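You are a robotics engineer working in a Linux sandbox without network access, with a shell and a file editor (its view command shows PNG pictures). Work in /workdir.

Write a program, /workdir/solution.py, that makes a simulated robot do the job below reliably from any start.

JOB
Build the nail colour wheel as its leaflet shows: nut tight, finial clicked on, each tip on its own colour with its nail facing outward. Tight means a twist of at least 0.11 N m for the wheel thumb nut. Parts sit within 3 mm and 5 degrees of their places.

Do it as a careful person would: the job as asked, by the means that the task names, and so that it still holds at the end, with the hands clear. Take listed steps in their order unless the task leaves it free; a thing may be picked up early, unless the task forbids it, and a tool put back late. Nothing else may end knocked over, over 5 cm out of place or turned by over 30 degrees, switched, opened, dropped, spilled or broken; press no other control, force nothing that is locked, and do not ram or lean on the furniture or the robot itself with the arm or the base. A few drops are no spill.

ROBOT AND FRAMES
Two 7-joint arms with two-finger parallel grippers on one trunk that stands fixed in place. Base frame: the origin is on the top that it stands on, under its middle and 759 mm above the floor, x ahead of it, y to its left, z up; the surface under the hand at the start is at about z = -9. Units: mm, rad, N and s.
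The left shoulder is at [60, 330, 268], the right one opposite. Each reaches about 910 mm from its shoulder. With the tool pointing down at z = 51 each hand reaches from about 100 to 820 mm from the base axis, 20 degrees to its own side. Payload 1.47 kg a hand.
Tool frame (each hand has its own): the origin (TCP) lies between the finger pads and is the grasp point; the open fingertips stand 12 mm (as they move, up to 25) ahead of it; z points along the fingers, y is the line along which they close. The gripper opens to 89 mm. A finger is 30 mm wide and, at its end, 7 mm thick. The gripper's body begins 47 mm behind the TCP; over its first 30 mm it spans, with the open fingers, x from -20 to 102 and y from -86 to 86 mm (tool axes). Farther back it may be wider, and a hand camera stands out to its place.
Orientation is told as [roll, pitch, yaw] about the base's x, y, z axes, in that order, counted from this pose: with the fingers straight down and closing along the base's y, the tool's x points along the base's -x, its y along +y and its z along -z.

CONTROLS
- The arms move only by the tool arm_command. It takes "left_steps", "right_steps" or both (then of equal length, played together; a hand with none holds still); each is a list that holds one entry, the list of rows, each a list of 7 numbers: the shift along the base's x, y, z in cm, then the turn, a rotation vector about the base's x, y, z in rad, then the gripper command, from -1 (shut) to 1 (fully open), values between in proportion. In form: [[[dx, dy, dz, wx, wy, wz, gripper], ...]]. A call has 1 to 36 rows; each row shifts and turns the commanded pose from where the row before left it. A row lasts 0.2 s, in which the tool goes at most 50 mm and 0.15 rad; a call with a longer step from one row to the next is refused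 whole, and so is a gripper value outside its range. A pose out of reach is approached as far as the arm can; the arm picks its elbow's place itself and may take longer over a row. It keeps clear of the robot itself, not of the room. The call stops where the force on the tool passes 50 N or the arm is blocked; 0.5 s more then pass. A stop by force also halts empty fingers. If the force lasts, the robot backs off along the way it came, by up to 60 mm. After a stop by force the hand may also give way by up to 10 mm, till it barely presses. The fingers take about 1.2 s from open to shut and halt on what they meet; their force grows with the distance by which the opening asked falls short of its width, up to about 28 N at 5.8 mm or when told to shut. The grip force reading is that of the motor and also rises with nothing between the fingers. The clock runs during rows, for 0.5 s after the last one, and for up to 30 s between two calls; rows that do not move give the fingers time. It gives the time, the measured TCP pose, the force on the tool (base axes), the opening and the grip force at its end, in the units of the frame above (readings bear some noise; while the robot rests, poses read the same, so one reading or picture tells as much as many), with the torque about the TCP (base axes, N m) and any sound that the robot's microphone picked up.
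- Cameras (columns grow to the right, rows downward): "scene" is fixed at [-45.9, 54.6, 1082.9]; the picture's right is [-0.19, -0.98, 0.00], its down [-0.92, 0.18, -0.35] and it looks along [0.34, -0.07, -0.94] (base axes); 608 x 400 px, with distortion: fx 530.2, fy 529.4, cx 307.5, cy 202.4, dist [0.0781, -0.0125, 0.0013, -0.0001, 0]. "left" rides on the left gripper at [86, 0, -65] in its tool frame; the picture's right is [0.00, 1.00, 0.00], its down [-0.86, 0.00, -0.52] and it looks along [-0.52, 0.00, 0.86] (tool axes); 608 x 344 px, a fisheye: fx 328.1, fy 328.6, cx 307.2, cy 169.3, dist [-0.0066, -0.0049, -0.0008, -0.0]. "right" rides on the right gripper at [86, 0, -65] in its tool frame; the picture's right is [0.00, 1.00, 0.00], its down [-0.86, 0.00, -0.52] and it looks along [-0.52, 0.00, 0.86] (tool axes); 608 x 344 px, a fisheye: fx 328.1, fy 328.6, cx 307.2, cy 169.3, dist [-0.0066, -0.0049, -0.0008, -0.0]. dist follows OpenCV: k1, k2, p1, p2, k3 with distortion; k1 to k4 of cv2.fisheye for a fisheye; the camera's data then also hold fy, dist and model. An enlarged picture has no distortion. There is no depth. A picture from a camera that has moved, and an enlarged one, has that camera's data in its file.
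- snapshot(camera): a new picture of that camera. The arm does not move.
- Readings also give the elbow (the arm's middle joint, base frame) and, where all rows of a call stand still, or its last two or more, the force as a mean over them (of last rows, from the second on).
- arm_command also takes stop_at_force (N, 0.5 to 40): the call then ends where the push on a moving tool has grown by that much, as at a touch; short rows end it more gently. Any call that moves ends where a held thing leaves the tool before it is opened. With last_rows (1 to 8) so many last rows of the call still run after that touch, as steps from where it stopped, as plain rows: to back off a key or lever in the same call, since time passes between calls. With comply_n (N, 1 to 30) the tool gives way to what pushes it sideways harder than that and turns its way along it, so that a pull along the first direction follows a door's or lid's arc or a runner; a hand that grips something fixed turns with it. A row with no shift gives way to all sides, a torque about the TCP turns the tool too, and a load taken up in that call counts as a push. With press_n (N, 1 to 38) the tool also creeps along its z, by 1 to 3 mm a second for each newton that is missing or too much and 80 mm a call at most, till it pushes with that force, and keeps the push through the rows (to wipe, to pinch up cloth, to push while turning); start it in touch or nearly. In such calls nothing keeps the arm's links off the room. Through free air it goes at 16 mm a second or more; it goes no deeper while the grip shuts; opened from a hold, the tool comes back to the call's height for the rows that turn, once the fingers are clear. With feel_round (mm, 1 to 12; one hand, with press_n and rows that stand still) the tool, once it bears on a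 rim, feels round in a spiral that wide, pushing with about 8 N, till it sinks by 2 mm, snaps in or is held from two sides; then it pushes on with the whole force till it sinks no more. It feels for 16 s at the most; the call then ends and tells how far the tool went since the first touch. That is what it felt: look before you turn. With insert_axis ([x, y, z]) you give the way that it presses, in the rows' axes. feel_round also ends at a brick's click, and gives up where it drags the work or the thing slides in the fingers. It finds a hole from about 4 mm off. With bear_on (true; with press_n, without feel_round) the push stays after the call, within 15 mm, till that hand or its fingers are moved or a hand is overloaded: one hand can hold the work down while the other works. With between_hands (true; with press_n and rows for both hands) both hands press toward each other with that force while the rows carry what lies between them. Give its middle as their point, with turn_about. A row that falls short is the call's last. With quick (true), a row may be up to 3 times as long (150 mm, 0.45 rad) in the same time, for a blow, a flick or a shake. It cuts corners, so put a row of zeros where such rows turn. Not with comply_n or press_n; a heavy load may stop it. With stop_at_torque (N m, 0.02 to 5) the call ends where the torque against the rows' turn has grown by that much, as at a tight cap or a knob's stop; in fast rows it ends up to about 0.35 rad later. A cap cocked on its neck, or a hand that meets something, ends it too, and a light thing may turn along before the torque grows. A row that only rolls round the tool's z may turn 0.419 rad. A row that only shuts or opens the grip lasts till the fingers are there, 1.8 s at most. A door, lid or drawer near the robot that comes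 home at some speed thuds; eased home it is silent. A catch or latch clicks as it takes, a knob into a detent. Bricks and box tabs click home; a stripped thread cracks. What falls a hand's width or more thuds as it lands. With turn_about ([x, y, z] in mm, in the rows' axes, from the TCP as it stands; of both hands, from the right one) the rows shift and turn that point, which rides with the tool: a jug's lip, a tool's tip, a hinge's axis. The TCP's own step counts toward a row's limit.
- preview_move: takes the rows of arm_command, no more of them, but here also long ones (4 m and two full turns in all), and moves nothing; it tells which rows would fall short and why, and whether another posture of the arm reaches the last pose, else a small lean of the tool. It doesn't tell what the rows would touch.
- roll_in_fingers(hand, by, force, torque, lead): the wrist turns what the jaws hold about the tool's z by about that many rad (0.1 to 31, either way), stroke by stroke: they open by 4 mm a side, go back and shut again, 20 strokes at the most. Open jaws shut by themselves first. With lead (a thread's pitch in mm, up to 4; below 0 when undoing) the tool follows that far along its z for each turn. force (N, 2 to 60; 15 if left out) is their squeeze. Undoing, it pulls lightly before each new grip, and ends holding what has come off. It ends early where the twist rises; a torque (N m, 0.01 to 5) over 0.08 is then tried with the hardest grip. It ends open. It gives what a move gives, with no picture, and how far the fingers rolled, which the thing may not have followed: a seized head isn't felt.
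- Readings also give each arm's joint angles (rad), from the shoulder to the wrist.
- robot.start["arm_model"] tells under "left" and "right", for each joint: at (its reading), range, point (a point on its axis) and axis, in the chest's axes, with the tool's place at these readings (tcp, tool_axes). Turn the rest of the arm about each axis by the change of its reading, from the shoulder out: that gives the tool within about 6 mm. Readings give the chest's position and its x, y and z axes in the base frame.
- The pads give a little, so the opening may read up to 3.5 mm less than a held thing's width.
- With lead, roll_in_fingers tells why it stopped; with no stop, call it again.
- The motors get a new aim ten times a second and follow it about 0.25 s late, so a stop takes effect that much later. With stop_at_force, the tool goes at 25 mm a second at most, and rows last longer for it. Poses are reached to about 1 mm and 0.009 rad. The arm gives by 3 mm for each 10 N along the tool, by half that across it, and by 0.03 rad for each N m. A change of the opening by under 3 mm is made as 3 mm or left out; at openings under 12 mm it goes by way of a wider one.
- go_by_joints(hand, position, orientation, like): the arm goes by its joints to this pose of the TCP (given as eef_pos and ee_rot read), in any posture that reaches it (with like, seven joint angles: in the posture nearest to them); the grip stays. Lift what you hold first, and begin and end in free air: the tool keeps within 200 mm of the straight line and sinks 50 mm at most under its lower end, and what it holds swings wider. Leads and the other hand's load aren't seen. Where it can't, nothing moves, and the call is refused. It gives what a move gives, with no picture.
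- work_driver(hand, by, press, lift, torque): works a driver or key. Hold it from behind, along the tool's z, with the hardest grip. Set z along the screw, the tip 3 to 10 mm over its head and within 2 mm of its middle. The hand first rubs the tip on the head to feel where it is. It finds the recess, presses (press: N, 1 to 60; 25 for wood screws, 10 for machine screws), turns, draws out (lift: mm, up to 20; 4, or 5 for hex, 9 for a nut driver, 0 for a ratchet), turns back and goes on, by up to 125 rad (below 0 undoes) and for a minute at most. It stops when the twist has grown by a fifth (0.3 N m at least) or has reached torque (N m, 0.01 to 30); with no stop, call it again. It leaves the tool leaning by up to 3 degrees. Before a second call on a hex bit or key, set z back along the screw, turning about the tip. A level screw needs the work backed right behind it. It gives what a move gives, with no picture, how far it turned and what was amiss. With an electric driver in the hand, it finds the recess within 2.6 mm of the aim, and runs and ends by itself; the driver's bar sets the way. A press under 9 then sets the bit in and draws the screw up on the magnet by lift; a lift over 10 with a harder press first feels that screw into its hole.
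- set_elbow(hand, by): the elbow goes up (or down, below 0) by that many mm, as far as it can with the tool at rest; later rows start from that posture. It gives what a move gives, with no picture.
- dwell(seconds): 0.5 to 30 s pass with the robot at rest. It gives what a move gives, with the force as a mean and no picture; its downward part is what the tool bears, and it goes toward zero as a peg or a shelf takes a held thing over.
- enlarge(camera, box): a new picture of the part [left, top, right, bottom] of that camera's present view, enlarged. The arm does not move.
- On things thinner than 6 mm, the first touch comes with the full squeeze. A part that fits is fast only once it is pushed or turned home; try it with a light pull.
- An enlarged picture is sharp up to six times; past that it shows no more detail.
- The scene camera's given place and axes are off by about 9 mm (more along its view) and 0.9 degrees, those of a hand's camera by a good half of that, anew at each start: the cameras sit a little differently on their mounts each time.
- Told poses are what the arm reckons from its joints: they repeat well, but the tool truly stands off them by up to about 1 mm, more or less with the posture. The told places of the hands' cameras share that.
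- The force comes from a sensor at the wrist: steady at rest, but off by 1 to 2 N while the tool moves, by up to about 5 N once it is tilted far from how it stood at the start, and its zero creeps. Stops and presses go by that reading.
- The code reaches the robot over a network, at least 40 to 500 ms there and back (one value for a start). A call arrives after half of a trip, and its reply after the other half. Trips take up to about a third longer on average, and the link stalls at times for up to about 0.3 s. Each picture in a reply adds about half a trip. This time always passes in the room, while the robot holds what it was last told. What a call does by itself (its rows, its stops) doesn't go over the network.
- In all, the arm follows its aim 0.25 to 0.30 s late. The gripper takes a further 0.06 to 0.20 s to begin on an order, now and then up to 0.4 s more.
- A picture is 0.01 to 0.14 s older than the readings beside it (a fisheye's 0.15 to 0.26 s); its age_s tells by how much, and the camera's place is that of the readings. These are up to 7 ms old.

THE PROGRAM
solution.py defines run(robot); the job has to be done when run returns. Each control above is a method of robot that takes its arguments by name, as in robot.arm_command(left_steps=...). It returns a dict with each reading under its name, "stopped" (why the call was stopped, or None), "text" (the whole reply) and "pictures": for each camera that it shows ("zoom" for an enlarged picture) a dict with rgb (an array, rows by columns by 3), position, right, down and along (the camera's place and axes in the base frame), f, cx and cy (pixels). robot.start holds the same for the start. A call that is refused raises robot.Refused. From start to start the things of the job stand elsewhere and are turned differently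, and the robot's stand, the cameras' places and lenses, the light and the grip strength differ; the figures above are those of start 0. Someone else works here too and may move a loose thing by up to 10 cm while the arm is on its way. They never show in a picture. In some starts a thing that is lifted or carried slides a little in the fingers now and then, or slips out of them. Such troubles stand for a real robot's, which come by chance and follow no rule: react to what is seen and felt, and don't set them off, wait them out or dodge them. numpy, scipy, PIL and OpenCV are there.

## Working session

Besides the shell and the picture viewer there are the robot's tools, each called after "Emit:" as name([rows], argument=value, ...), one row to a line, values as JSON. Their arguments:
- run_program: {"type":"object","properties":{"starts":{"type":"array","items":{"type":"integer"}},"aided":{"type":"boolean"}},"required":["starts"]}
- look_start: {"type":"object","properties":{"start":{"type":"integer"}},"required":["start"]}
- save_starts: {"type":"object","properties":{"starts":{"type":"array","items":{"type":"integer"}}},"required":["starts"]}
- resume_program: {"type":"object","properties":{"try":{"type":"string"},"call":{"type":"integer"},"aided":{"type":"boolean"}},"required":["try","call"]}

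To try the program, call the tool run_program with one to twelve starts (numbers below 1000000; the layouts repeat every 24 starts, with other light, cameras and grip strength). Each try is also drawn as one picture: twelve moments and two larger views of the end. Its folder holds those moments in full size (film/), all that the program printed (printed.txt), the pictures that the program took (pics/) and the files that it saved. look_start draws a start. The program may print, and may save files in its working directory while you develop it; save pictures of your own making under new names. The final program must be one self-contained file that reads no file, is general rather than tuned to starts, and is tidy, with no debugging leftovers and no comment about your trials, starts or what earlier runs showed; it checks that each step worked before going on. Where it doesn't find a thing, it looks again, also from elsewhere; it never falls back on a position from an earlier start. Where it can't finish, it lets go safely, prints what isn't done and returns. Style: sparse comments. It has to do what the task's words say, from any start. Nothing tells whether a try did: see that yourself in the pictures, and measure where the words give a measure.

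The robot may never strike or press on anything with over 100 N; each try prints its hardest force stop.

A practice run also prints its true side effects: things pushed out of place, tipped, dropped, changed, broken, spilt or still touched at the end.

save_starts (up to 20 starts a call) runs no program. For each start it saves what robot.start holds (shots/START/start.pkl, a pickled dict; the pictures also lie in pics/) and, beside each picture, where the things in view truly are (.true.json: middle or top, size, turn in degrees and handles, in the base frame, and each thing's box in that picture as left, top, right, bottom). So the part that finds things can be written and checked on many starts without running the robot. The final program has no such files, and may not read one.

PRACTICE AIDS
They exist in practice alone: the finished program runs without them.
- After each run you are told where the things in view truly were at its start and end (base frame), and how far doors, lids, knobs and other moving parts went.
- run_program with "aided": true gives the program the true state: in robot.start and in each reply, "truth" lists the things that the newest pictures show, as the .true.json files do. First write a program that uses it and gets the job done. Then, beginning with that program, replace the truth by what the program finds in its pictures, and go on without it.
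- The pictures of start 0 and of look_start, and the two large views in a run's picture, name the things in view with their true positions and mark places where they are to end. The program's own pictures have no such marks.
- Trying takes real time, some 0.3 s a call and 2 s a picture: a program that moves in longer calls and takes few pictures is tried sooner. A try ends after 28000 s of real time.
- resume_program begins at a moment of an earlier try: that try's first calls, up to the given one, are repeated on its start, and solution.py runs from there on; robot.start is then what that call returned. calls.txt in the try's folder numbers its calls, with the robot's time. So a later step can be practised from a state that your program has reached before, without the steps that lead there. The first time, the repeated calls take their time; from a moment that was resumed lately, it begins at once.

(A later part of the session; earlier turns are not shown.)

View /tmp/l0.png

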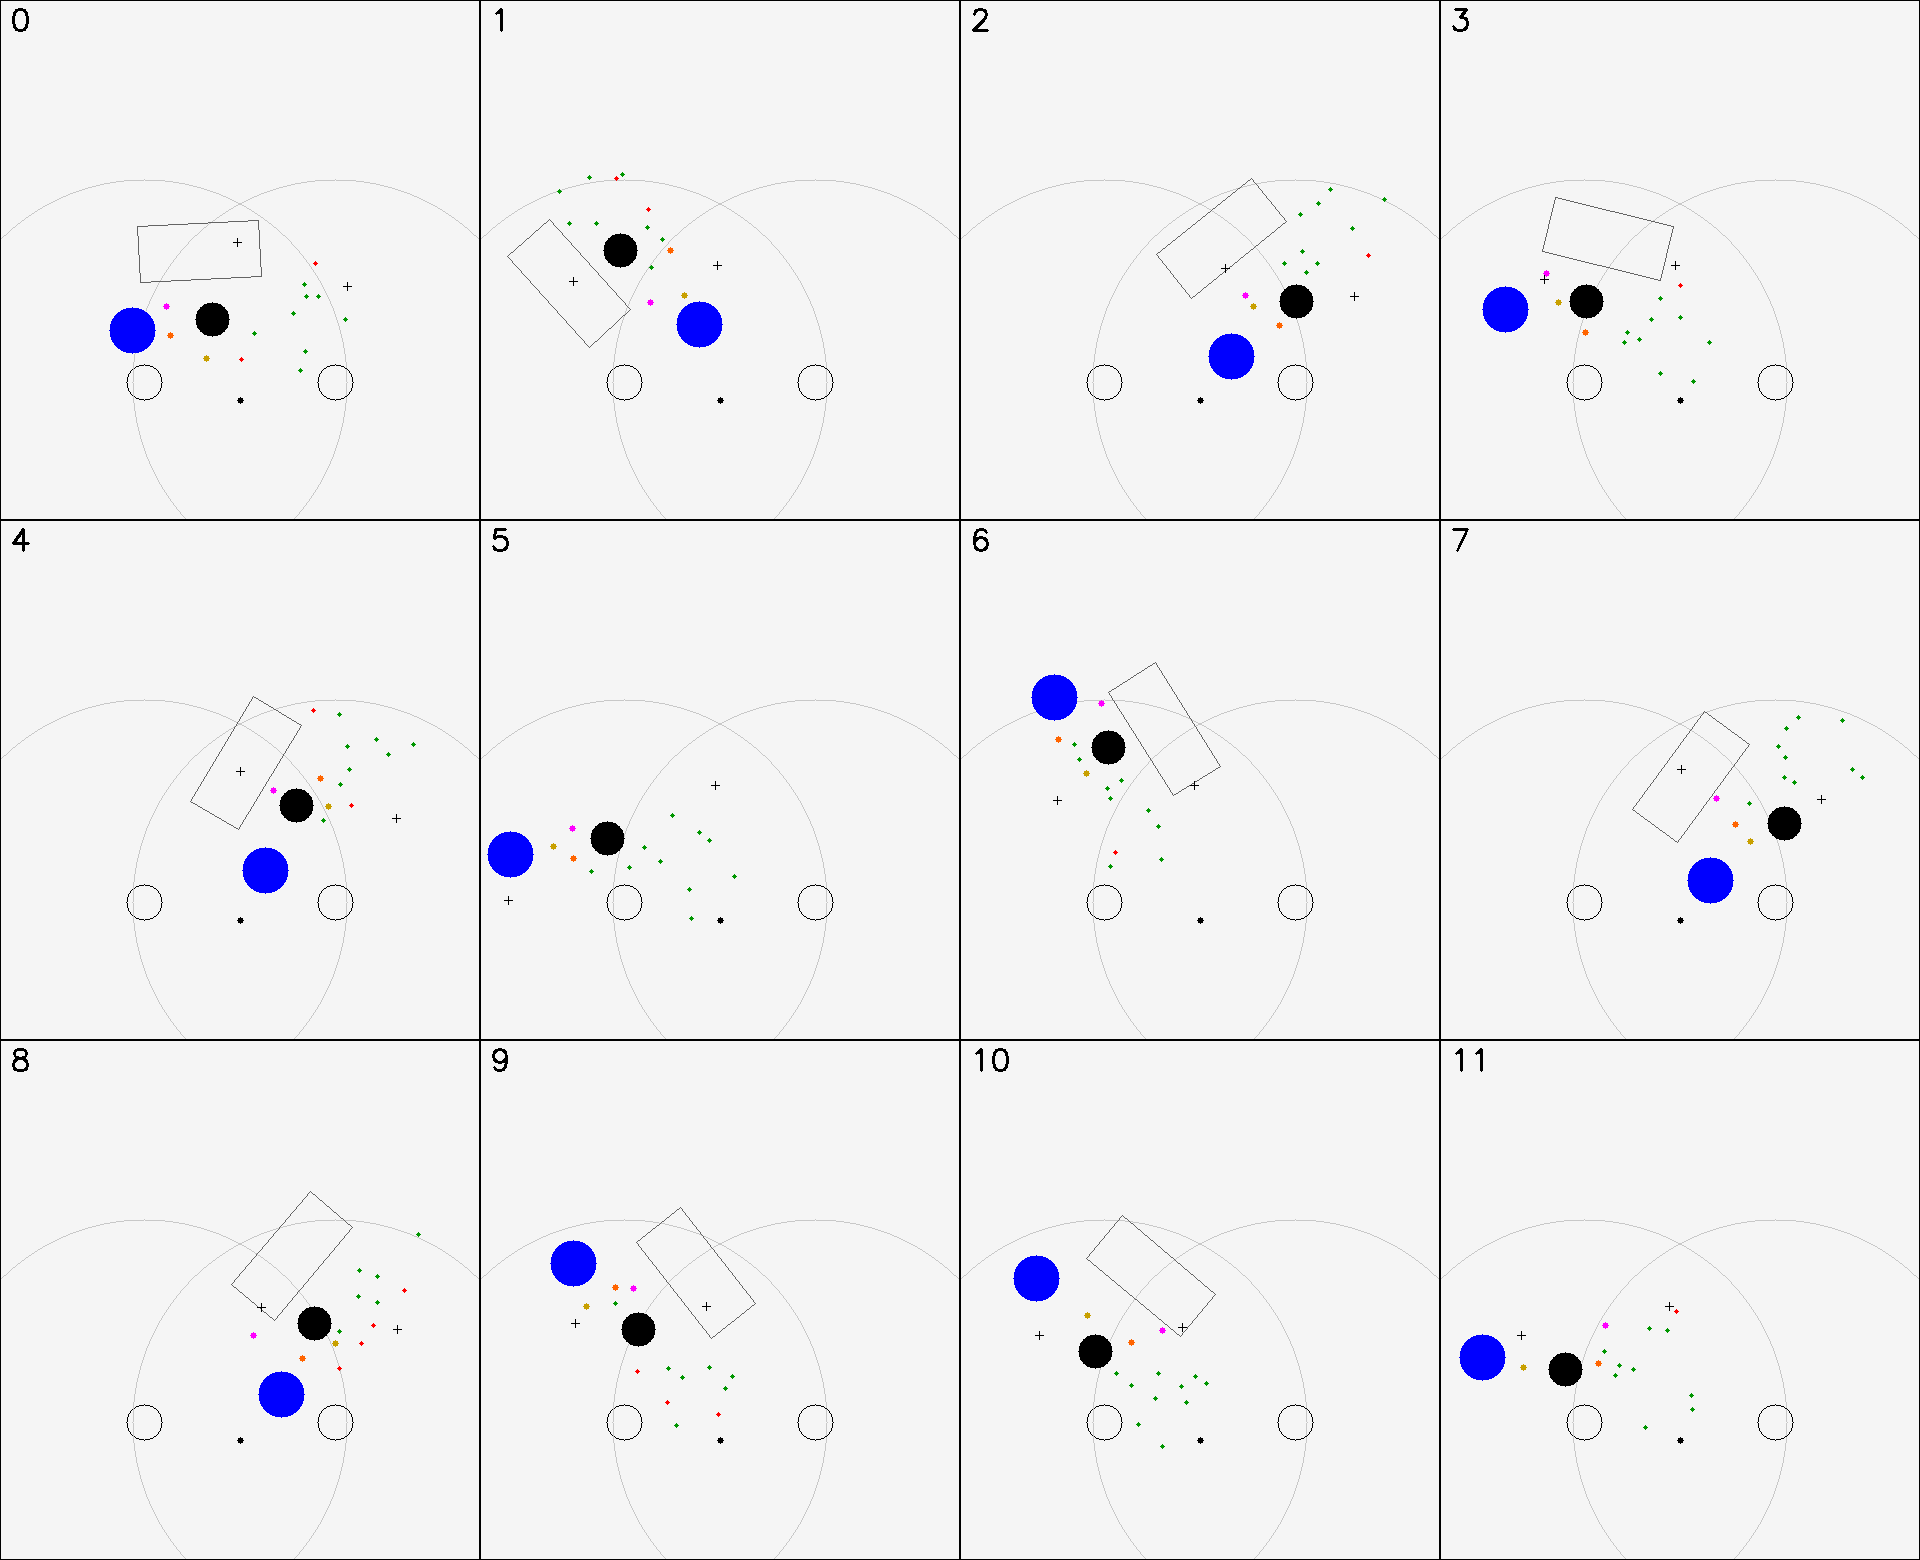

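View /tmp/l1.png

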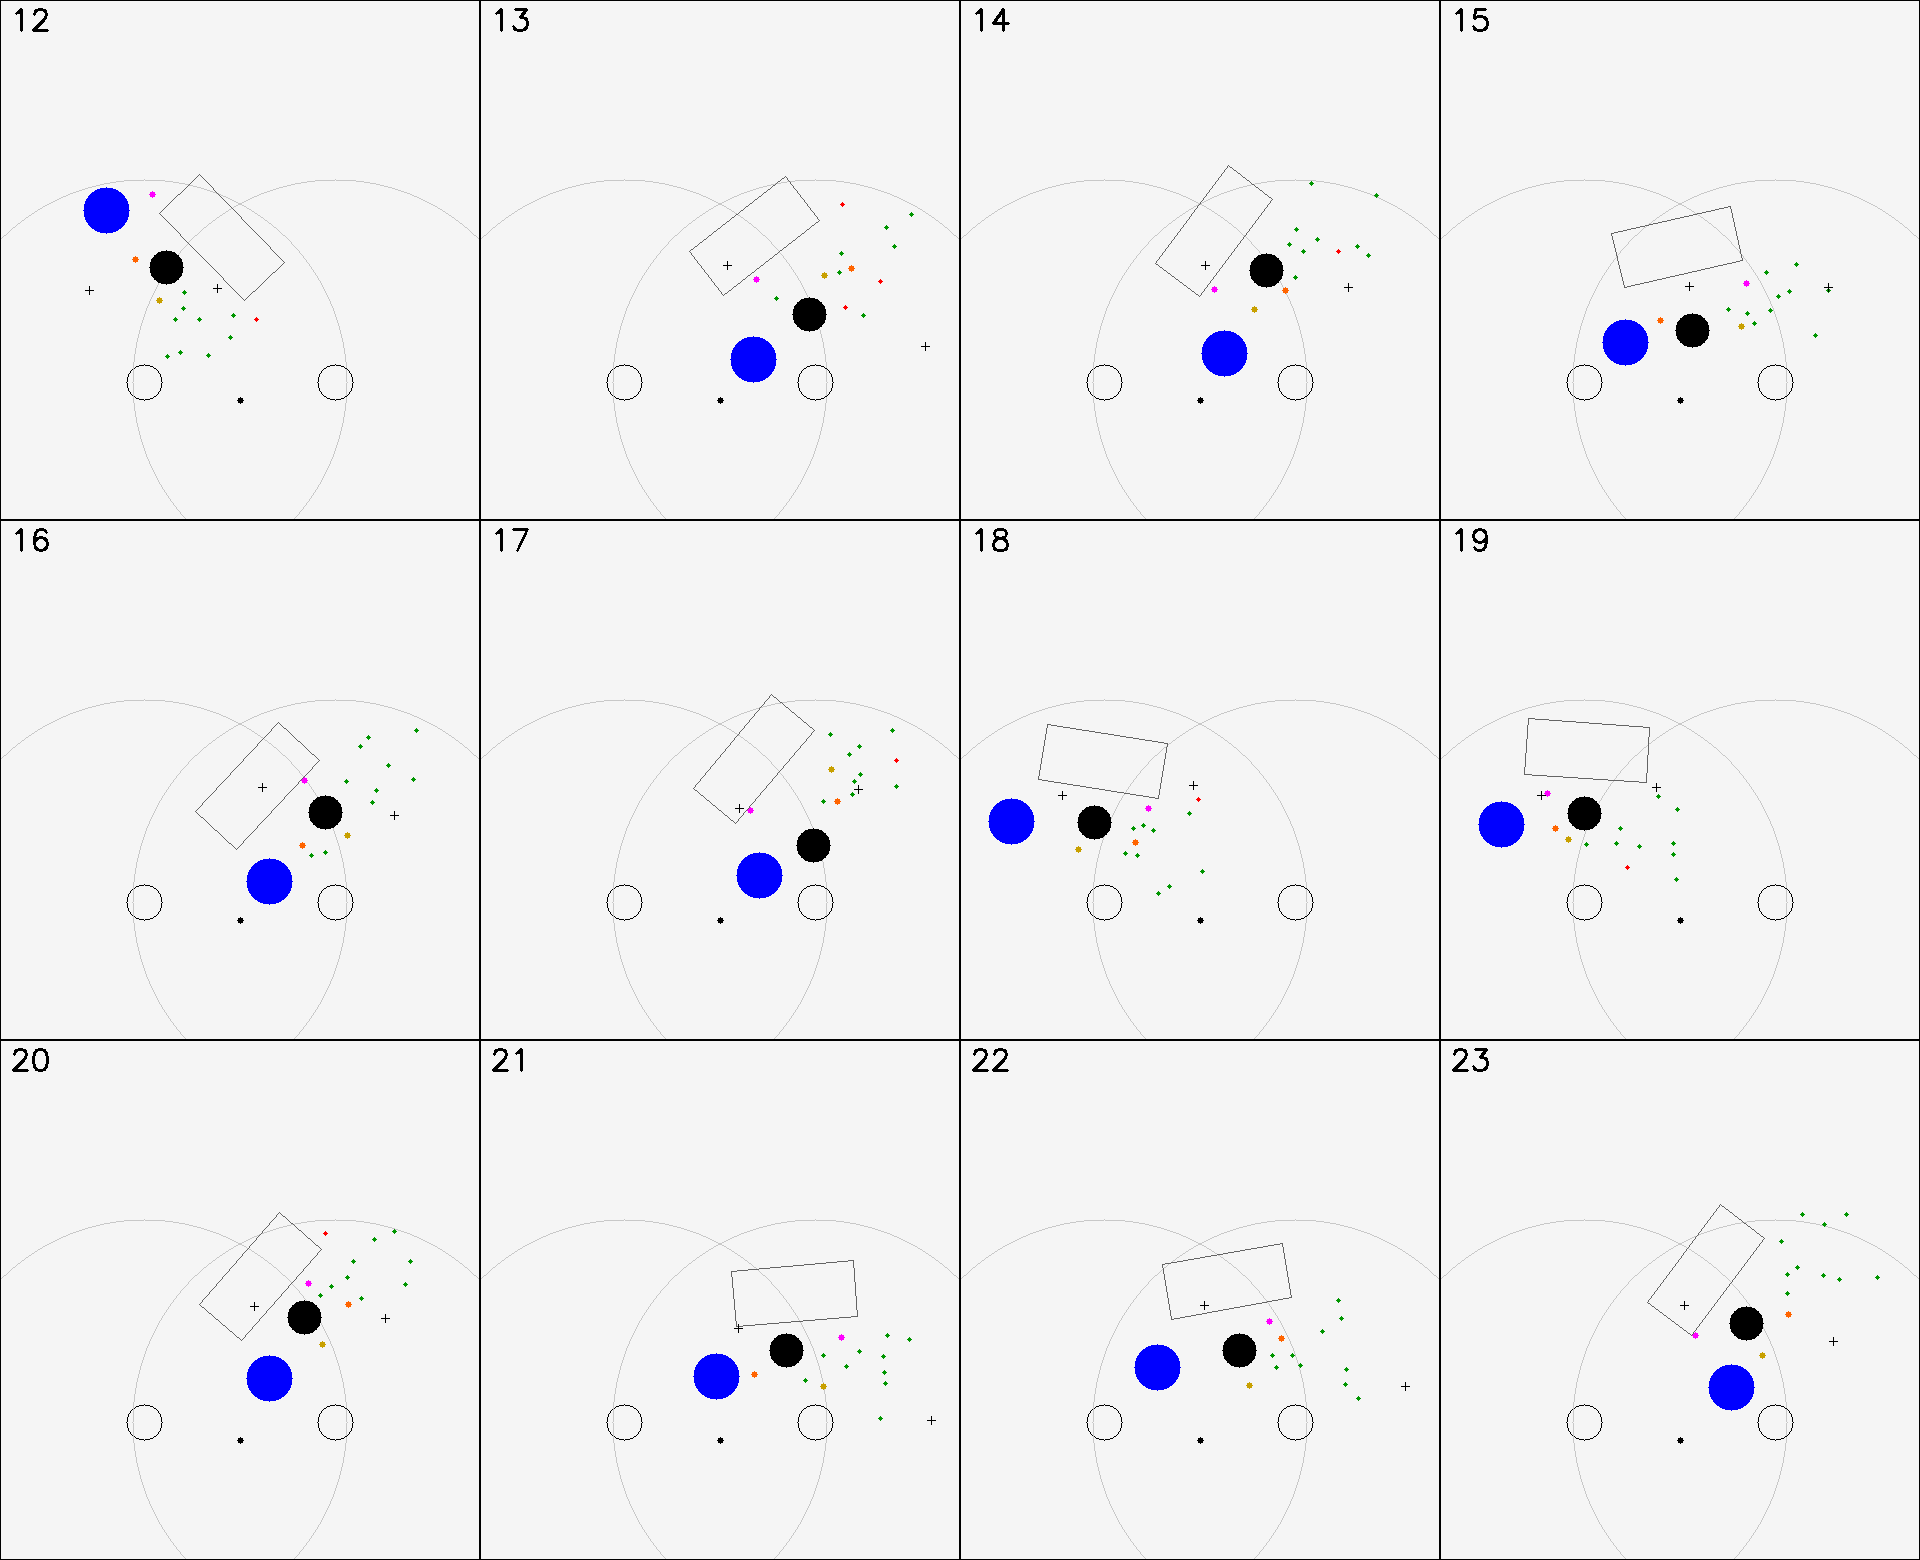

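```bash
cd /workdir; cat > solution.py <<'E'
import numpy as np, json
def run(robot):
    print(json.dumps(robot.start['truth'], default=str)[:3000])
    print([a for a in dir(robot) if not a.startswith('_')])
    for b in ([75,90,180,180],[140,60,240,150],[170,30,270,120],[120,150,220,250],[170,110,270,200],[200,90,300,180]):
        r=robot.enlarge(camera='scene',box=b)
        p=r['pictures']['zoom']
        print({a:(b if a!='rgb' else b.shape) for a,b in p.items()})
    print(r['text'], r.keys())
E
```

```text
(no output)
```

Emit:
run_program(starts=[9], aided=true)

```text
start 9: the program ran to its end; ended at 0 s after 6 calls; force stops 0; side effects: none; picture: runs/003_start9/film.png
truly, at the start (base frame, mm): wheel foot middle [382.0, 281.0, 50.0], turned 155.0 degrees; wheel collar middle [461.0, 459.0, 7.0], turned 34.0 degrees; shade wheel middle [607.0, 505.0, 14.0], turned -87.0 degrees; shade tip middle [88.0, 6.0, 4.0], turned 132.0 degrees; shade tip middle [128.0, 182.0, 4.0], turned -141.0 degrees; shade tip middle [248.0, 177.0, 28.0], turned 96.0 degrees; shade tip middle [472.0, 362.0, 28.0], turned 156.0 degrees; shade tip middle [236.0, 285.0, 4.0], turned 38.0 degrees; shade tip middle [220.0, -44.0, 28.0], turned 141.0 degrees; shade tip middle [214.0, 131.0, 28.0], turned 52.0 degrees; shade tip middle [249.0, 36.0, 28.0], turned 166.0 degrees; shade tip middle [51.0, 151.0, 20.0], turned -166.0 degrees; shade tip middle [176.0, -19.0, 28.0], turned -176.0 degrees; wheel thumb nut middle [527.0, 362.0, 11.0], turned -139.0 degrees; wheel finial middle [522.0, 300.0, 15.0], turned 120.0 degrees; colour wheel leaflet middle [576.0, 82.0, 128.0], turned -142.0 degrees
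truly, at the end (base frame, mm): wheel foot middle [382.0, 281.0, 50.0], turned 155.0 degrees; wheel collar middle [461.0, 459.0, 7.0], turned 34.0 degrees; shade wheel middle [607.0, 505.0, 14.0], turned -87.0 degrees; shade tip middle [88.0, 6.0, 4.0], turned 132.0 degrees; shade tip middle [128.0, 182.0, 4.0], turned -141.0 degrees; shade tip middle [248.0, 177.0, 28.0], turned 96.0 degrees; shade tip middle [472.0, 362.0, 28.0], turned 156.0 degrees; shade tip middle [236.0, 285.0, 4.0], turned 38.0 degrees; shade tip middle [220.0, -44.0, 28.0], turned 141.0 degrees; shade tip middle [214.0, 131.0, 28.0], turned 52.0 degrees; shade tip middle [249.0, 36.0, 28.0], turned 166.0 degrees; shade tip middle [51.0, 151.0, 20.0], turned -166.0 degrees; shade tip middle [176.0, -19.0, 28.0], turned -176.0 degrees; wheel thumb nut middle [527.0, 362.0, 11.0], turned -139.0 degrees; wheel finial middle [522.0, 300.0, 15.0], turned 120.0 degrees; colour wheel leaflet middle [576.0, 82.0, 128.0], turned -142.0 degrees
249.0, 36.0, 28.0], "size": [18.0, 18.0, 50.0], "yaw": 166.0, "tilt": 0, "foot_top_z": [3.0, 53.0]}, {"name": "shade tip", "centre": [51.0, 151.0, 20.0], "size": [18.0, 18.0, 50.0], "yaw": -166.0, "tilt": 0, "foot_top_z": [-5.0, 45.0]}, {"name": "shade tip", "centre": [176.0, -19.0, 28.0], "size": [18.0, 18.0, 50.0], "yaw": -176.0, "tilt": 0, "foot_top_z": [3.0, 53.0]}, {"name": "wheel thumb nut", "centre": [527.0, 362.0, 11.0], "size": [26.0, 25.0, 15.0], "yaw": -139.0, "tilt": 0, "foot_top_z": [3.0, 18.0]}, {"name": "wheel finial", "centre": [522.0, 300.0, 15.0], "size": [26.0, 26.0, 32.0], "yaw": 120.0, "tilt": 79, "foot_top_z": [-1.0, 31.0]}, {"name": "colour wheel leaflet", "centre": [576.0, 82.0, 128.0], "size": [420.0, 193.0, 265.0], "yaw": -142.0, "tilt":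 0, "foot_top_z": [-5.0, 261.0]}]
['Refused', 'start']
{'position': array([726.6, 971.9, 666.8]), 'right': array([-0.9047,  0.426 ,  0.    ]), 'down': array([ 0.2704,  0.5742, -0.7728]), 'along': array([-0.3292, -0.6992, -0.6347]), 'f': 2146.2, 'cx': 1090.9, 'cy': 495.0, 'age_s': 0.026, 'rgb': (397, 608, 3)}
{'position': array([726.6, 971.9, 666.8]), 'right': array([-0.9047,  0.426 ,  0.    ]), 'down': array([ 0.2704,  0.5742, -0.7728]), 'along': array([-0.3292, -0.6992, -0.6347]), 'f': 2142.2, 'cx': 819.3, 'cy': 626.9, 'age_s': 0.029, 'rgb': (397, 608, 3)}
{'position': array([726.6, 971.9, 666.8]), 'right': array([-0.9047,  0.426 ,  0.    ]), 'down': array([ 0.2704,  0.5742, -0.7728]), 'along': array([-0.3292, -0.6992, -0.6347]), 'f': 2151.9, 'cx': 689.7, 'cy': 761.1, 'age_s': 0.032, 'rgb': (397, 608, 3)}
{'position': array([726.6, 971.9, 666.8]), 'right': array([-0.9047,  0.426 ,  0.    ]), 'down': array([ 0.2704,  0.5742, -0.7728]), 'along': array([-0.3292, -0.6992, -0.6347]), 'f': 1923.5, 'cx': 845.4, 'cy': 208.0, 'age_s': 0.045, 'rgb': (397, 608, 3)}
{'position': array([726.6, 971.9, 666.8]), 'right': array([-0.9047,  0.426 ,  0.    ]), 'down': array([ 0.2704,  0.5742, -0.7728]), 'along': array([-0.3292, -0.6992, -0.6347]), 'f': 2136.5, 'cx': 688.1, 'cy': 407.4, 'age_s': 0.038, 'rgb': (397, 608, 3)}
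{'position': array([726.6, 971.9, 666.8]), 'right': array([-0.9047,  0.426 ,  0.    ]), 'down': array([ 0.2704,  0.5742, -0.7728]), 'along': array([-0.3292, -0.6992, -0.6347]), 'f': 2138.4, 'cx': 556.8, 'cy': 495.7, 'age_s': 0.018, 'rgb': (397, 608, 3)}
4.42 times; it has an f, cx and cy of its own dict_keys(['stopped', 'text', '4.42 times; it has an f, cx and cy of its own', 'truth', 'pictures'])
```

```bash
cd /workdir; ls runs/003_start9 runs/003_start9/pics; cat > dev/mont.py <<'E'
import sys
from PIL import Image
def mont(fs,out,n=3):
    ims=[Image.open(f) for f in fs]
    w=max(i.width for i in ims);h=max(i.height for i in ims)
    W=Image.new('RGB',(w*n,h*((len(ims)+n-1)//n)))
    for i,im in enumerate(ims): W.paste(im,((i%n)*w,(i//n)*h))
    W.save(out)
if __name__=='__main__': mont(sys.argv[2:],'/tmp/m.png',int(sys.argv[1]))
E
python3 dev/mont.py 3 runs/003_start9/pics/*zoom*.png
```

```text
runs/003_start9:
calls.txt
film
film.png
pics
printed.txt
solution.py

runs/003_start9/pics:
000_left.json
000_left.png
000_right.json
000_right.png
000_scene.json
000_scene.png
001_zoom.json
001_zoom.png
002_zoom.json
002_zoom.png
003_zoom.json
003_zoom.png
004_zoom.json
004_zoom.png
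005_zoom.json
005_zoom.png
006_zoom.json
006_zoom.png
```

View /tmp/m.png

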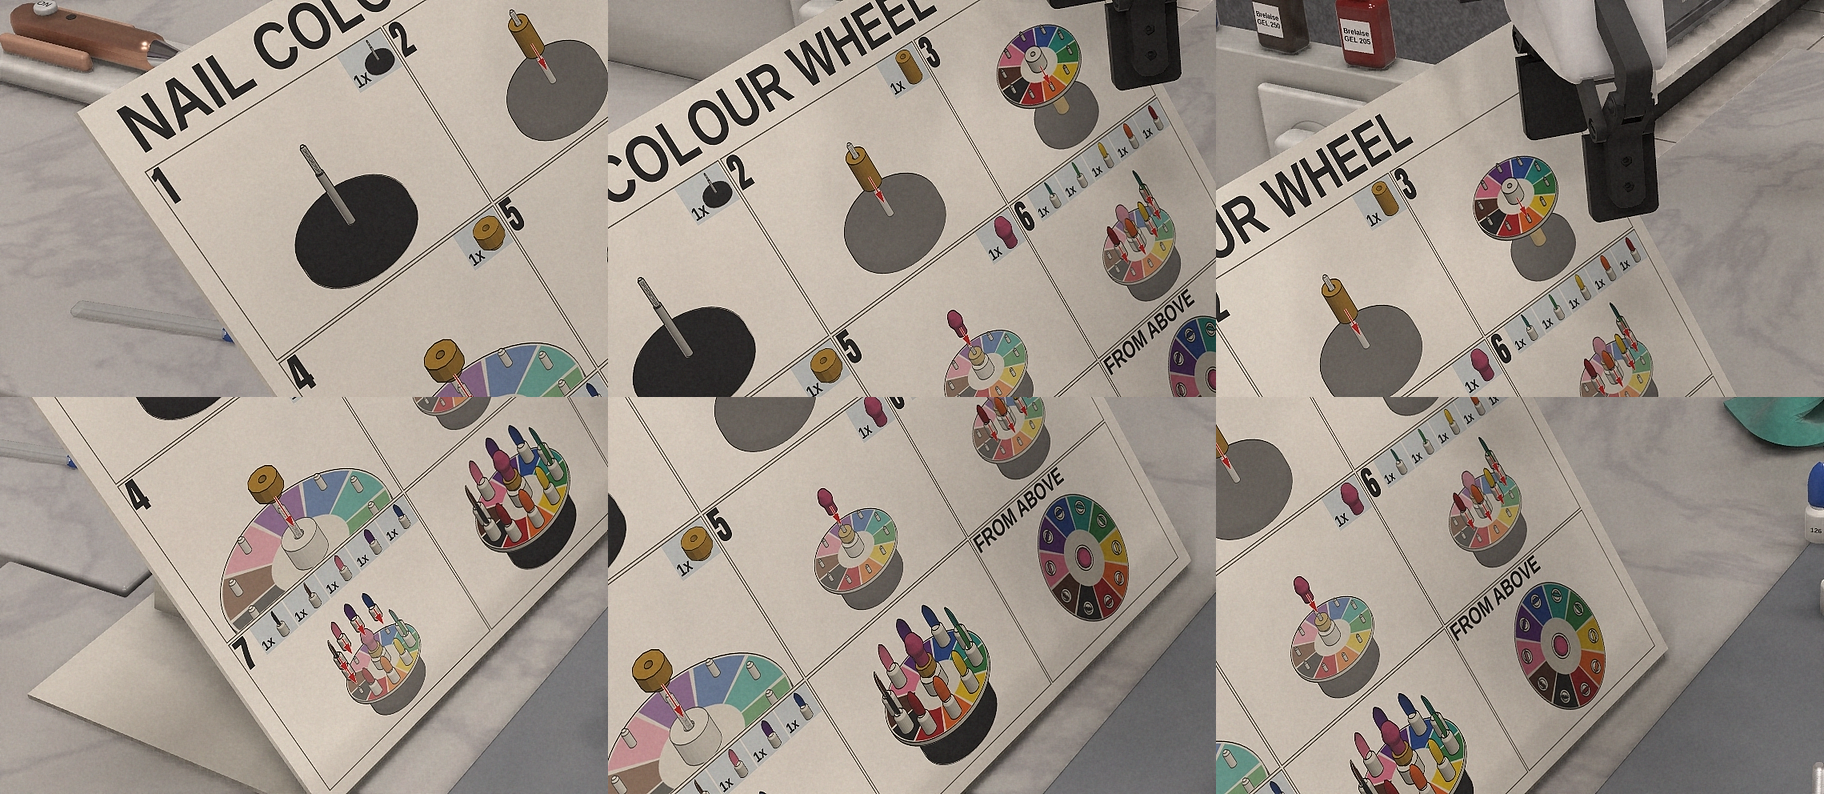

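```bash
cd /workdir; cat > dev/base0.py <<'E'
import numpy as np, json, pickle, time, cv2
from scipy.spatial.transform import Rotation as Rot
R0=np.diag([-1.,1,-1])
def rpy(r,p,y): return Rot.from_euler('xyz',[r,p,y]).as_matrix()@R0
class B:
    def __init__(s,robot):
        s.r=robot; s.last=robot.start; s.g={'left':1.,'right':1.}; s.truth=robot.start.get('truth')
    def upd(s,r):
        if 'left_eef_pos' in r: s.last=r
        if r.get('truth'): s.truth=r['truth']
        return r
    def pose(s,h): return np.array(s.last[h+'_eef_pos'],float), rpy(*s.last[h+'_ee_rot'])
    def move(s,h,p=None,R=None,gap=None,step=45,rs=0.14,still=0,**k):
        p0,Ra=s.pose(h)
        p=p0 if p is None else np.array(p,float); R=Ra if R is None else R
        if gap is not None: s.g[h]=float(np.clip(gap/89*2-1,-1,1))
        w=Rot.from_matrix(R@Ra.T).as_rotvec()
        n=max(1,int(np.ceil(max(np.linalg.norm(p-p0)/step,np.linalg.norm(w)/rs))))
        rows=[[*((p-p0)/10/n),*(w/n),s.g[h]]]*n+[[0,0,0,0,0,0,s.g[h]]]*still
        for i in range(0,len(rows),36):
            r=s.upd(s.r.arm_command(**{h+'_steps':[[list(map(float,x)) for x in rows[i:i+36]]]},**k))
            if r['stopped']: print('STOP',r['stopped']); break
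        return r
    def find(s,n): return [t for t in s.truth if n in t['name']]
    def zoom(s,h,P,half=50):
        p,R=s.pose(h)
        c=p+R@[86,0,-65]; A=np.array([R@[0,1,0],R@[-.8563,0,-.5165],R@[-.5165,0,.8563]])
        q=A@(np.array(P)-c); th=np.arctan2(np.hypot(*q[:2]),q[2]); u=q[:2]/max(1e-9,np.hypot(*q[:2]))*th*328.3+[307.2,169.3]
        hv=half*344/608
        return s.upd(s.r.enlarge(camera=h,box=[int(u[0]-half),int(u[1]-hv),int(u[0]+half),int(u[1]+hv)]))['pictures']['zoom']
    def view(s,h,P,R,d):
        al=R@[-.5165,0,.8563]
        return np.array(P)-al*d-R@[86,0,-65]
    def show(s,h,tag=''):
        r=s.last; print(tag,'t',r['time'],r[h+'_eef_pos'],r[h+'_ee_rot'],'F',r[h+'_wrist_force'],'M',r[h+'_moment'],'gap',r[h+'_finger_gap'],r[h+'_grip_force'],r['stopped'])
E
cat dev/base0.py > solution.py; cat >> solution.py <<'E'
def run(robot):
    b=B(robot); h='left'
    T=list(b.truth)
    F=lambda n:[t for t in T if n in t['name']]
    r=b.move(h,[400,480,260]); print(r['text'], r.keys(), r['pictures'].keys())
    print(r['truth'])
    for n,half in (('foot',120),('collar',60),('shade wheel',150),('nut',51),('finial',51)):
        P=np.array(F(n)[0]['centre'])
        for yaw,pit in ((0.3,0),(0.6,-0.6)):
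            R=rpy(0,pit,yaw)
            b.move(h,b.view(h,P,R,230 if pit==0 else 290),R); b.show(h,n)
            b.zoom(h,P,half)
    P=np.array([472,362,28.])
    for yaw in(-0.6,0.2,1.0,1.8,2.6):
        R=rpy(0,0,yaw)
        b.move(h,P+[0,0,90]+R@[120,0,0],R); b.show(h)
        b.zoom(h,P,56)
E
```

```text
(no output)
```

Emit:
run_program(starts=[9], aided=true)

```text
start 9: the program crashed; ended at 7 s after 11 calls; force stops 0; side effects: none; picture: runs/004_start9/film.png
truly, at the start (base frame, mm): wheel foot middle [382.0, 281.0, 50.0], turned 155.0 degrees; wheel collar middle [461.0, 459.0, 7.0], turned 34.0 degrees; shade wheel middle [607.0, 505.0, 14.0], turned -87.0 degrees; shade tip middle [88.0, 6.0, 4.0], turned 132.0 degrees; shade tip middle [128.0, 182.0, 4.0], turned -141.0 degrees; shade tip middle [248.0, 177.0, 28.0], turned 96.0 degrees; shade tip middle [472.0, 362.0, 28.0], turned 156.0 degrees; shade tip middle [236.0, 285.0, 4.0], turned 38.0 degrees; shade tip middle [220.0, -44.0, 28.0], turned 141.0 degrees; shade tip middle [214.0, 131.0, 28.0], turned 52.0 degrees; shade tip middle [249.0, 36.0, 28.0], turned 166.0 degrees; shade tip middle [51.0, 151.0, 20.0], turned -166.0 degrees; shade tip middle [176.0, -19.0, 28.0], turned -176.0 degrees; wheel thumb nut middle [527.0, 362.0, 11.0], turned -139.0 degrees; wheel finial middle [522.0, 300.0, 15.0], turned 120.0 degrees; colour wheel leaflet middle [576.0, 82.0, 128.0], turned -142.0 degrees
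truly, at the end (base frame, mm): wheel foot middle [382.0, 281.0, 50.0], turned 155.0 degrees; wheel collar middle [461.0, 459.0, 7.0], turned 34.0 degrees; shade wheel middle [607.0, 505.0, 14.0], turned -87.0 degrees; shade tip middle [128.0, 182.0, 4.0], turned -141.0 degrees; shade tip middle [248.0, 177.0, 28.0], turned 96.0 degrees; shade tip middle [472.0, 362.0, 28.0], turned 156.0 degrees; shade tip middle [236.0, 285.0, 4.0], turned 38.0 degrees; shade tip middle [220.0, -44.0, 28.0], turned 141.0 degrees; shade tip middle [214.0, 131.0, 28.0], turned 52.0 degrees; shade tip middle [249.0, 36.0, 28.0], turned 166.0 degrees; shade tip middle [51.0, 151.0, 20.0], turned -166.0 degrees; shade tip middle [176.0, -19.0, 28.0], turned -176.0 degrees; wheel thumb nut middle [527.0, 362.0, 11.0], turned -139.0 degrees; wheel finial middle [522.0, 300.0, 15.0], turned 120.0 degrees; wheel board middle [428.0, 262.0, -1.0], turned -139.0 degrees; colour wheel leaflet middle [576.0, 82.0, 128.0], turned -142.0 degrees
, 'centre': [220.0, -44.0, 28.0], 'size': [18.0, 18.0, 50.0], 'yaw': 141.0, 'tilt': 0, 'foot_top_z': [3.0, 53.0]}, {'name': 'shade tip', 'centre': [214.0, 131.0, 28.0], 'size': [18.0, 18.0, 50.0], 'yaw': 52.0, 'tilt': 0, 'foot_top_z': [3.0, 53.0]}, {'name': 'shade tip', 'centre': [249.0, 36.0, 28.0], 'size': [18.0, 18.0, 50.0], 'yaw': 166.0, 'tilt': 0, 'foot_top_z': [3.0, 53.0]}, {'name': 'shade tip', 'centre': [51.0, 151.0, 20.0], 'size': [18.0, 18.0, 50.0], 'yaw': -166.0, 'tilt': 0, 'foot_top_z': [-5.0, 45.0]}, {'name': 'shade tip', 'centre': [176.0, -19.0, 28.0], 'size': [18.0, 18.0, 50.0], 'yaw': -176.0, 'tilt': 0, 'foot_top_z': [3.0, 53.0]}, {'name': 'wheel thumb nut', 'centre': [527.0, 362.0, 11.0], 'size': [26.0, 25.0, 15.0], 'yaw': -139.0, 'tilt':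 0, 'foot_top_z': [3.0, 18.0]}, {'name': 'wheel finial', 'centre': [522.0, 300.0, 15.0], 'size': [26.0, 26.0, 32.0], 'yaw': 120.0, 'tilt': 79, 'foot_top_z': [-1.0, 31.0]}, {'name': 'colour wheel leaflet', 'centre': [576.0, 82.0, 128.0], 'size': [420.0, 193.0, 265.0], 'yaw': -142.0, 'tilt': 0, 'foot_top_z': [-5.0, 261.0]}]
foot t 2.8 [351.1, 271.7, 181.2] [0.002, -0.002, 0.298] F [0.0, 0.2, 0.1] M [-0.03, 0.02, 0.0] gap 88.7 0.1 None
foot t 3.8 [316.2, 243.8, 175.8] [0.021, -0.22, 0.4] F [-0.1, -0.2, 0.4] M [0.02, -0.01, 0.0] gap 88.7 0.0 None
collar t 4.7 [330.3, 269.8, 171.4] [0.018, -0.185, 0.389] F [-0.1, -0.1, 0.2] M [0.01, -0.01, 0.0] gap 88.7 0.1 None
collar t 5.8 [330.6, 300.1, 156.7] [0.024, -0.307, 0.448] F [-0.1, -0.2, 0.2] M [0.02, -0.01, 0.0] gap 88.7 0.1 None
shade wheel t 6.7 [340.9, 307.8, 156.5] [0.023, -0.3, 0.441] F [-0.2, -0.5, -0.1] M [0.05, -0.03, 0.01] gap 88.7 0.1 None
Traceback (most recent call last):
  File "solution.py", line 47, in run
    b.zoom(h,P,half)
    ~~~~~~^^^^^^^^^^
  File "solution.py", line 30, in zoom
    return s.upd(s.r.enlarge(camera=h,box=[int(u[0]-half),int(u[1]-hv),int(u[0]+half),int(u[1]+hv)]))['pictures']['zoom']
                 ~~~~~~~~~~~^^^^^^^^^^^^^^^^^^^^^^^^^^^^^^^^^^^^^^^^^^^^^^^^^^^^^^^^^^^^^^^^^^^^^^^^
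Refused: 361 is not a number from 0 to 344
```

```bash
cd /workdir; cut -c1-900 runs/004_start9/printed.txt | head -40; cut -c1-400 runs/004_start9/calls.txt
```

```text
time: 1.0
left_eef_pos: [399.5, 479.3, 259.8]
left_ee_rot: [0.0, 0.0, -0.001]
left_wrist_force: [-0.2, 0.0, 0.0]
left_moment: [-0.02, -0.02, 0.0]
left_finger_gap: 88.7
left_grip_force: 0.0
left_joint angles: [-1.079, -0.428, 0.576, 2.293, 0.241, 1.223, 2.51]
left_elbow: [47.0, 244.9, 553.0]
right_eef_pos: [460.6, 47.2, 245.0]
right_ee_rot: [0.0, 0.0, 0.0]
right_wrist_force: [0.0, -0.1, -0.1]
right_moment: [0.02, -0.01, 0.0]
right_finger_gap: 88.7
right_grip_force: 0.0
right_joint angles: [0.651, 0.262, 0.119, 1.665, -0.033, 1.218, -2.363]
right_elbow: [157.1, -249.1, 538.0]
left joints allow a turn about the tool's z of: [5.934, -1.396]
chest position: [-0.1, 0.1, 267.9]
chest axes: [[1.0, 0.0, 0.0], [0.0, 1.0, 0.0], [0.0, 0.0, 1.0]] dict_keys(['stopped', 'text', 'time', 'left_eef_pos', 'left_ee_rot', 'left_wrist_force', 'left_moment', 'left_finger_gap', 'left_grip_force', 'left_joint angles', 'left_elbow', 'right_eef_pos', 'right_ee_rot', 'right_wrist_force', 'right_moment', 'right_finger_gap', 'right_grip_force', 'right_joint angles', 'right_elbow', "left joints allow a turn about the tool's z of", 'chest position', 'chest axes', 'truth', 'pictures']) dict_keys([])
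[{'name': 'wheel foot', 'centre': [382.0, 281.0, 50.0], 'size': [120.0, 120.0, 94.0], 'yaw': 155.0, 'tilt': 0, 'foot_top_z': [3.0, 97.0]}, {'name': 'wheel collar', 'centre': [461.0, 459.0, 7.0], 'size': [24.0, 23.0, 30.0], 'yaw': 34.0, 'tilt': 90, 'foot_top_z': [-8.0, 22.0]}, {'name': 'shade wheel', 'centre': [607.0, 505.0, 14.0], 'size': [160.0, 160.0, 22.0], 'yaw': -87.0, 'tilt': 0, 'foot_top_z': [3.0, 25.0]}, {'name': 'shade tip', 'centre': [88.0, 6.0, 4.0], 'size': [18.0, 18.0, 50.0], 'yaw': 132.0, 'tilt': 90, 'foot_top_z': [-8.0, 17.0]}, {'name': 'shade tip', 'centre': [128.0, 182.0, 4.0], 'size': [18.0, 18.0, 50.0], 'yaw': -141.0, 'tilt': 90, 'foot_top_z': [-6.0, 15.0]}, {'name': 'shade tip', 'centre': [248.0, 177.0, 28.0], 'size': [18.0, 18.0, 50.0], 'yaw': 96.0, 'tilt': 0, 'foot_top_z': [3.0, 53.0]}, {'name': 'shade tip', 'centre': [472.0, 362.0, 28.0], 'size': [18.0, 18.0, 50.0]
foot t 2.8 [351.1, 271.7, 181.2] [0.002, -0.002, 0.298] F [0.0, 0.2, 0.1] M [-0.03, 0.02, 0.0] gap 88.7 0.1 None
foot t 3.8 [316.2, 243.8, 175.8] [0.021, -0.22, 0.4] F [-0.1, -0.2, 0.4] M [0.02, -0.01, 0.0] gap 88.7 0.0 None
collar t 4.7 [330.3, 269.8, 171.4] [0.018, -0.185, 0.389] F [-0.1, -0.1, 0.2] M [0.01, -0.01, 0.0] gap 88.7 0.1 None
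collar t 5.8 [330.6, 300.1, 156.7] [0.024, -0.307, 0.448] F [-0.1, -0.2, 0.2] M [0.02, -0.01, 0.0] gap 88.7 0.1 None
shade wheel t 6.7 [340.9, 307.8, 156.5] [0.023, -0.3, 0.441] F [-0.2, -0.5, -0.1] M [0.05, -0.03, 0.01] gap 88.7 0.1 None
Traceback (most recent call last):
  File "solution.py", line 47, in run
    b.zoom(h,P,half)
    ~~~~~~^^^^^^^^^^
  File "solution.py", line 30, in zoom
    return s.upd(s.r.enlarge(camera=h,box=[int(u[0]-half),int(u[1]-hv),int(u[0]+half),int(u[1]+hv)]))['pictures']['zoom']
                 ~~~~~~~~~~~^^^^^^^^^^^^^^^^^^^^^^^^^^^^^^^^^^^^^^^^^^^^^^^^^^^^^^^^^^^^^^^^^^^^^^^^
1 1.0 s arm_command
2 2.8 s arm_command
3 2.8 s enlarge
4 3.8 s arm_command
5 3.9 s enlarge
6 4.7 s arm_command
7 4.8 s enlarge
8 5.8 s arm_command
9 5.8 s enlarge
10 6.7 s arm_command
```

```bash
cd /workdir; python3 - <<'E'
s=open('dev/base0.py').read()
s=s.replace("""        if 'left_eef_pos' in r: s.last=r
""","""        if 'left_eef_pos' in r: s.last=r
        x=extra(r)
        if x and 'times; it has' not in x: print('   >>',x)
""")
s=s.replace("class B:","""def extra(r):
    return ' | '.join(l for l in r['text'].split('\\n') if not l.startswith(('time:','left_','right_','chest ','left joints allow','right joints allow')))
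class B:""")
s=s.replace("box=[int(u[0]-half),int(u[1]-hv),int(u[0]+half),int(u[1]+hv)]","box=[int(u[0]-half),int(u[1]-hv),int(u[0]+half),int(u[1]+hv)]").replace("        hv=half*344/608\n","        hv=half*344/608; u=np.clip(u,[half,hv],[608-half,344-hv])\n")
s=s.replace("r[h+'_grip_force'],r['stopped'])","r[h+'_grip_force'],'q',np.round(r[h+'_joint angles'],2).tolist())")
open('dev/base0.py','w').write(s)
E
cat dev/base0.py > solution.py; cat >> solution.py <<'E'
def run(robot):
    b=B(robot); h='left'
    T=list(b.truth)
    F=lambda n:[t for t in T if n in t['name']]
    r=robot.preview_move(left_steps=[[[-10,-25,-13,0,-0.6,0,1],[0,0,0,0,0,3,1],[50,0,0,0,0,0,1]]]); print(r['text'],[k for k in r])
    r=robot.preview_move(left_steps=[[[0,0,-3,0,0,0,1]]]); print(r['text'],[k for k in r])
    r=robot.preview_move(left_steps=[[[0,0,0,0,0,3,1]]]); print(r['text'],[k for k in r])
    r=b.move(h,[400,480,260])
    for n,half in (('foot',120),('collar',60),('shade wheel',150),('nut',51),('finial',51)):
        P=np.array(F(n)[0]['centre'])
        for yaw,pit in ((-1.3,0.3),(-1.6,-0.4)):
            R=rpy(0,pit,yaw)
            b.move(h,b.view(h,P,R,230 if pit>0 else 290),R); b.show(h,n)
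            b.zoom(h,P,half)
    P=np.array([472,362,28.])
    for yaw in(-2.9,-2.2,-1.5,-0.8,-.1):
        R=rpy(0,0,yaw)
        b.move(h,P+[0,0,90]+R@[120,0,0],R); b.show(h)
        b.zoom(h,P,56)
E
```

```text
(no output)
```

Emit:
run_program(starts=[9], aided=true)

```text
start 9: the program ran to its end; ended at 34 s after 34 calls; force stops 0; side effects: none; picture: runs/005_start9/film.png
truly, at the start (base frame, mm): wheel foot middle [382.0, 281.0, 50.0], turned 155.0 degrees; wheel collar middle [461.0, 459.0, 7.0], turned 34.0 degrees; shade wheel middle [607.0, 505.0, 14.0], turned -87.0 degrees; shade tip middle [88.0, 6.0, 4.0], turned 132.0 degrees; shade tip middle [128.0, 182.0, 4.0], turned -141.0 degrees; shade tip middle [248.0, 177.0, 28.0], turned 96.0 degrees; shade tip middle [472.0, 362.0, 28.0], turned 156.0 degrees; shade tip middle [236.0, 285.0, 4.0], turned 38.0 degrees; shade tip middle [220.0, -44.0, 28.0], turned 141.0 degrees; shade tip middle [214.0, 131.0, 28.0], turned 52.0 degrees; shade tip middle [249.0, 36.0, 28.0], turned 166.0 degrees; shade tip middle [51.0, 151.0, 20.0], turned -166.0 degrees; shade tip middle [176.0, -19.0, 28.0], turned -176.0 degrees; wheel thumb nut middle [527.0, 362.0, 11.0], turned -139.0 degrees; wheel finial middle [522.0, 300.0, 15.0], turned 120.0 degrees; colour wheel leaflet middle [576.0, 82.0, 128.0], turned -142.0 degrees
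truly, at the end (base frame, mm): wheel foot middle [382.0, 281.0, 50.0], turned 155.0 degrees; wheel collar middle [461.0, 459.0, 7.0], turned 34.0 degrees; shade wheel middle [607.0, 505.0, 14.0], turned -87.0 degrees; shade tip middle [128.0, 182.0, 4.0], turned -141.0 degrees; shade tip middle [248.0, 177.0, 28.0], turned 96.0 degrees; shade tip middle [472.0, 362.0, 28.0], turned 156.0 degrees; shade tip middle [236.0, 285.0, 4.0], turned 38.0 degrees; shade tip middle [220.0, -44.0, 28.0], turned 141.0 degrees; shade tip middle [214.0, 131.0, 28.0], turned 52.0 degrees; shade tip middle [249.0, 36.0, 28.0], turned 166.0 degrees; shade tip middle [51.0, 151.0, 20.0], turned -166.0 degrees; shade tip middle [176.0, -19.0, 28.0], turned -176.0 degrees; wheel thumb nut middle [527.0, 362.0, 11.0], turned -139.0 degrees; wheel finial middle [522.0, 300.0, 15.0], turned 120.0 degrees; wheel board middle [428.0, 262.0, -1.0], turned -139.0 degrees; colour wheel leaflet middle [576.0, 82.0, 128.0], turned -142.0 degrees
er); short by 0.0 mm and 1.396 rad; another posture of the arm reaches the last pose) ['stopped', 'text', 'left hand would fall short', 'truth', 'pictures']
foot t 3.7 [384.7, 273.4, 185.7] [-0.002, 0.302, -1.302] F [-0.6, -0.5, -0.2] M [0.05, -0.07, -0.04] gap 88.7 0.1 q [-0.63, -0.48, 0.89, 2.46, 0.11, 1.14, 1.96]
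foot t 5.6 [385.7, 411.3, 194.1] [0.005, -0.401, -1.599] F [0.1, 0.0, 0.0] M [0.01, 0.02, 0.01] gap 88.7 0.0 q [-0.61, -0.28, 0.13, 2.43, 0.41, 1.22, 0.87]
collar t 7.6 [463.9, 451.3, 142.2] [-0.005, 0.299, -1.3] F [-0.2, 0.0, 0.0] M [-0.01, -0.02, -0.03] gap 88.7 0.1 q [-0.64, -0.01, 0.47, 2.33, -0.38, 0.9, 1.92]
collar t 9.6 [464.8, 589.7, 151.4] [0.0, -0.402, -1.599] F [0.0, -0.3, -0.1] M [0.03, -0.01, 0.02] gap 88.7 0.1 q [-0.92, 0.33, 0.24, 1.85, 0.24, 1.25, 0.75]
shade wheel t 11.4 [608.6, 498.5, 149.9] [0.005, 0.302, -1.297] F [-0.3, 0.3, 0.3] M [-0.03, -0.04, -0.03] gap 88.7 0.1 q [-0.37, 0.44, 0.22, 1.7, -0.45, 1.07, 1.9]
shade wheel t 13.5 [610.8, 634.8, 158.2] [0.0, -0.403, -1.602] F [0.0, 0.0, 0.0] M [0.02, 0.01, 0.02] gap 88.7 0.1 q [-0.8, 0.9, 0.35, 0.94, 0.06, 1.55, 0.98]
nut t 15.7 [529.3, 354.7, 147.1] [0.0, 0.303, -1.299] F [-0.1, -0.2, 0.3] M [0.0, -0.02, -0.03] gap 88.7 0.1 q [-0.3, 0.18, 0.39, 2.07, -0.41, 1.05, 2.16]
nut t 18.3 [530.4, 491.1, 154.0] [0.002, -0.4, -1.602] F [0.0, -0.1, 0.2] M [0.03, 0.0, 0.03] gap 88.7 0.0 q [-0.79, 0.33, 0.35, 1.87, 0.26, 1.16, 0.96]
finial t 21.0 [523.9, 294.0, 151.4] [-0.002, 0.295, -1.298] F [0.0, -0.1, 0.2] M [0.0, -0.01, 0.0] gap 88.7 0.0 q [-0.25, 0.19, 0.47, 2.05, -0.39, 1.1, 2.27]
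finial t 23.7 [525.6, 429.4, 159.1] [-0.002, -0.396, -1.606] F [-0.1, -0.1, -0.2] M [0.01, 0.0, 0.04] gap 88.7 0.0 q [-0.66, 0.22, 0.32, 2.0, 0.33, 1.11, 1.01]
 t 26.3 [589.5, 390.3, 119.0] [0.003, 0.0, -2.903] F [-0.3, -0.1, 0.2] M [0.0, -0.03, 0.0] gap 88.7 0.1 q [-0.55, 0.37, 0.47, 1.94, -0.21, 0.88, 0.27]
 t 28.2 [541.9, 459.1, 117.7] [0.005, 0.002, -2.194] F [-0.1, -0.1, 0.1] M [0.02, -0.01, 0.0] gap 88.7 0.1 q [-0.58, 0.24, 0.33, 2.09, -0.1, 0.82, 0.76]
 t 29.9 [463.5, 481.2, 117.5] [0.0, -0.005, -1.496] F [0.0, -0.2, -0.1] M [0.03, 0.01, 0.0] gap 88.7 0.0 q [-0.59, 0.04, 0.23, 2.34, -0.0, 0.76, 1.29]
 t 31.5 [388.5, 448.9, 117.9] [-0.006, -0.003, -0.803] F [-0.1, -0.1, 0.1] M [0.0, -0.01, 0.0] gap 88.7 0.0 q [-0.66, -0.24, 0.31, 2.62, 0.11, 0.75, 1.9]
 t 33.4 [352.5, 373.7, 118.3] [0.009, 0.004, -0.1] F [0.1, -0.1, 0.0] M [0.02, 0.02, 0.01] gap 88.7 0.0 q [-0.62, -0.48, 0.5, 2.79, 0.3, 0.81, 2.67]
```

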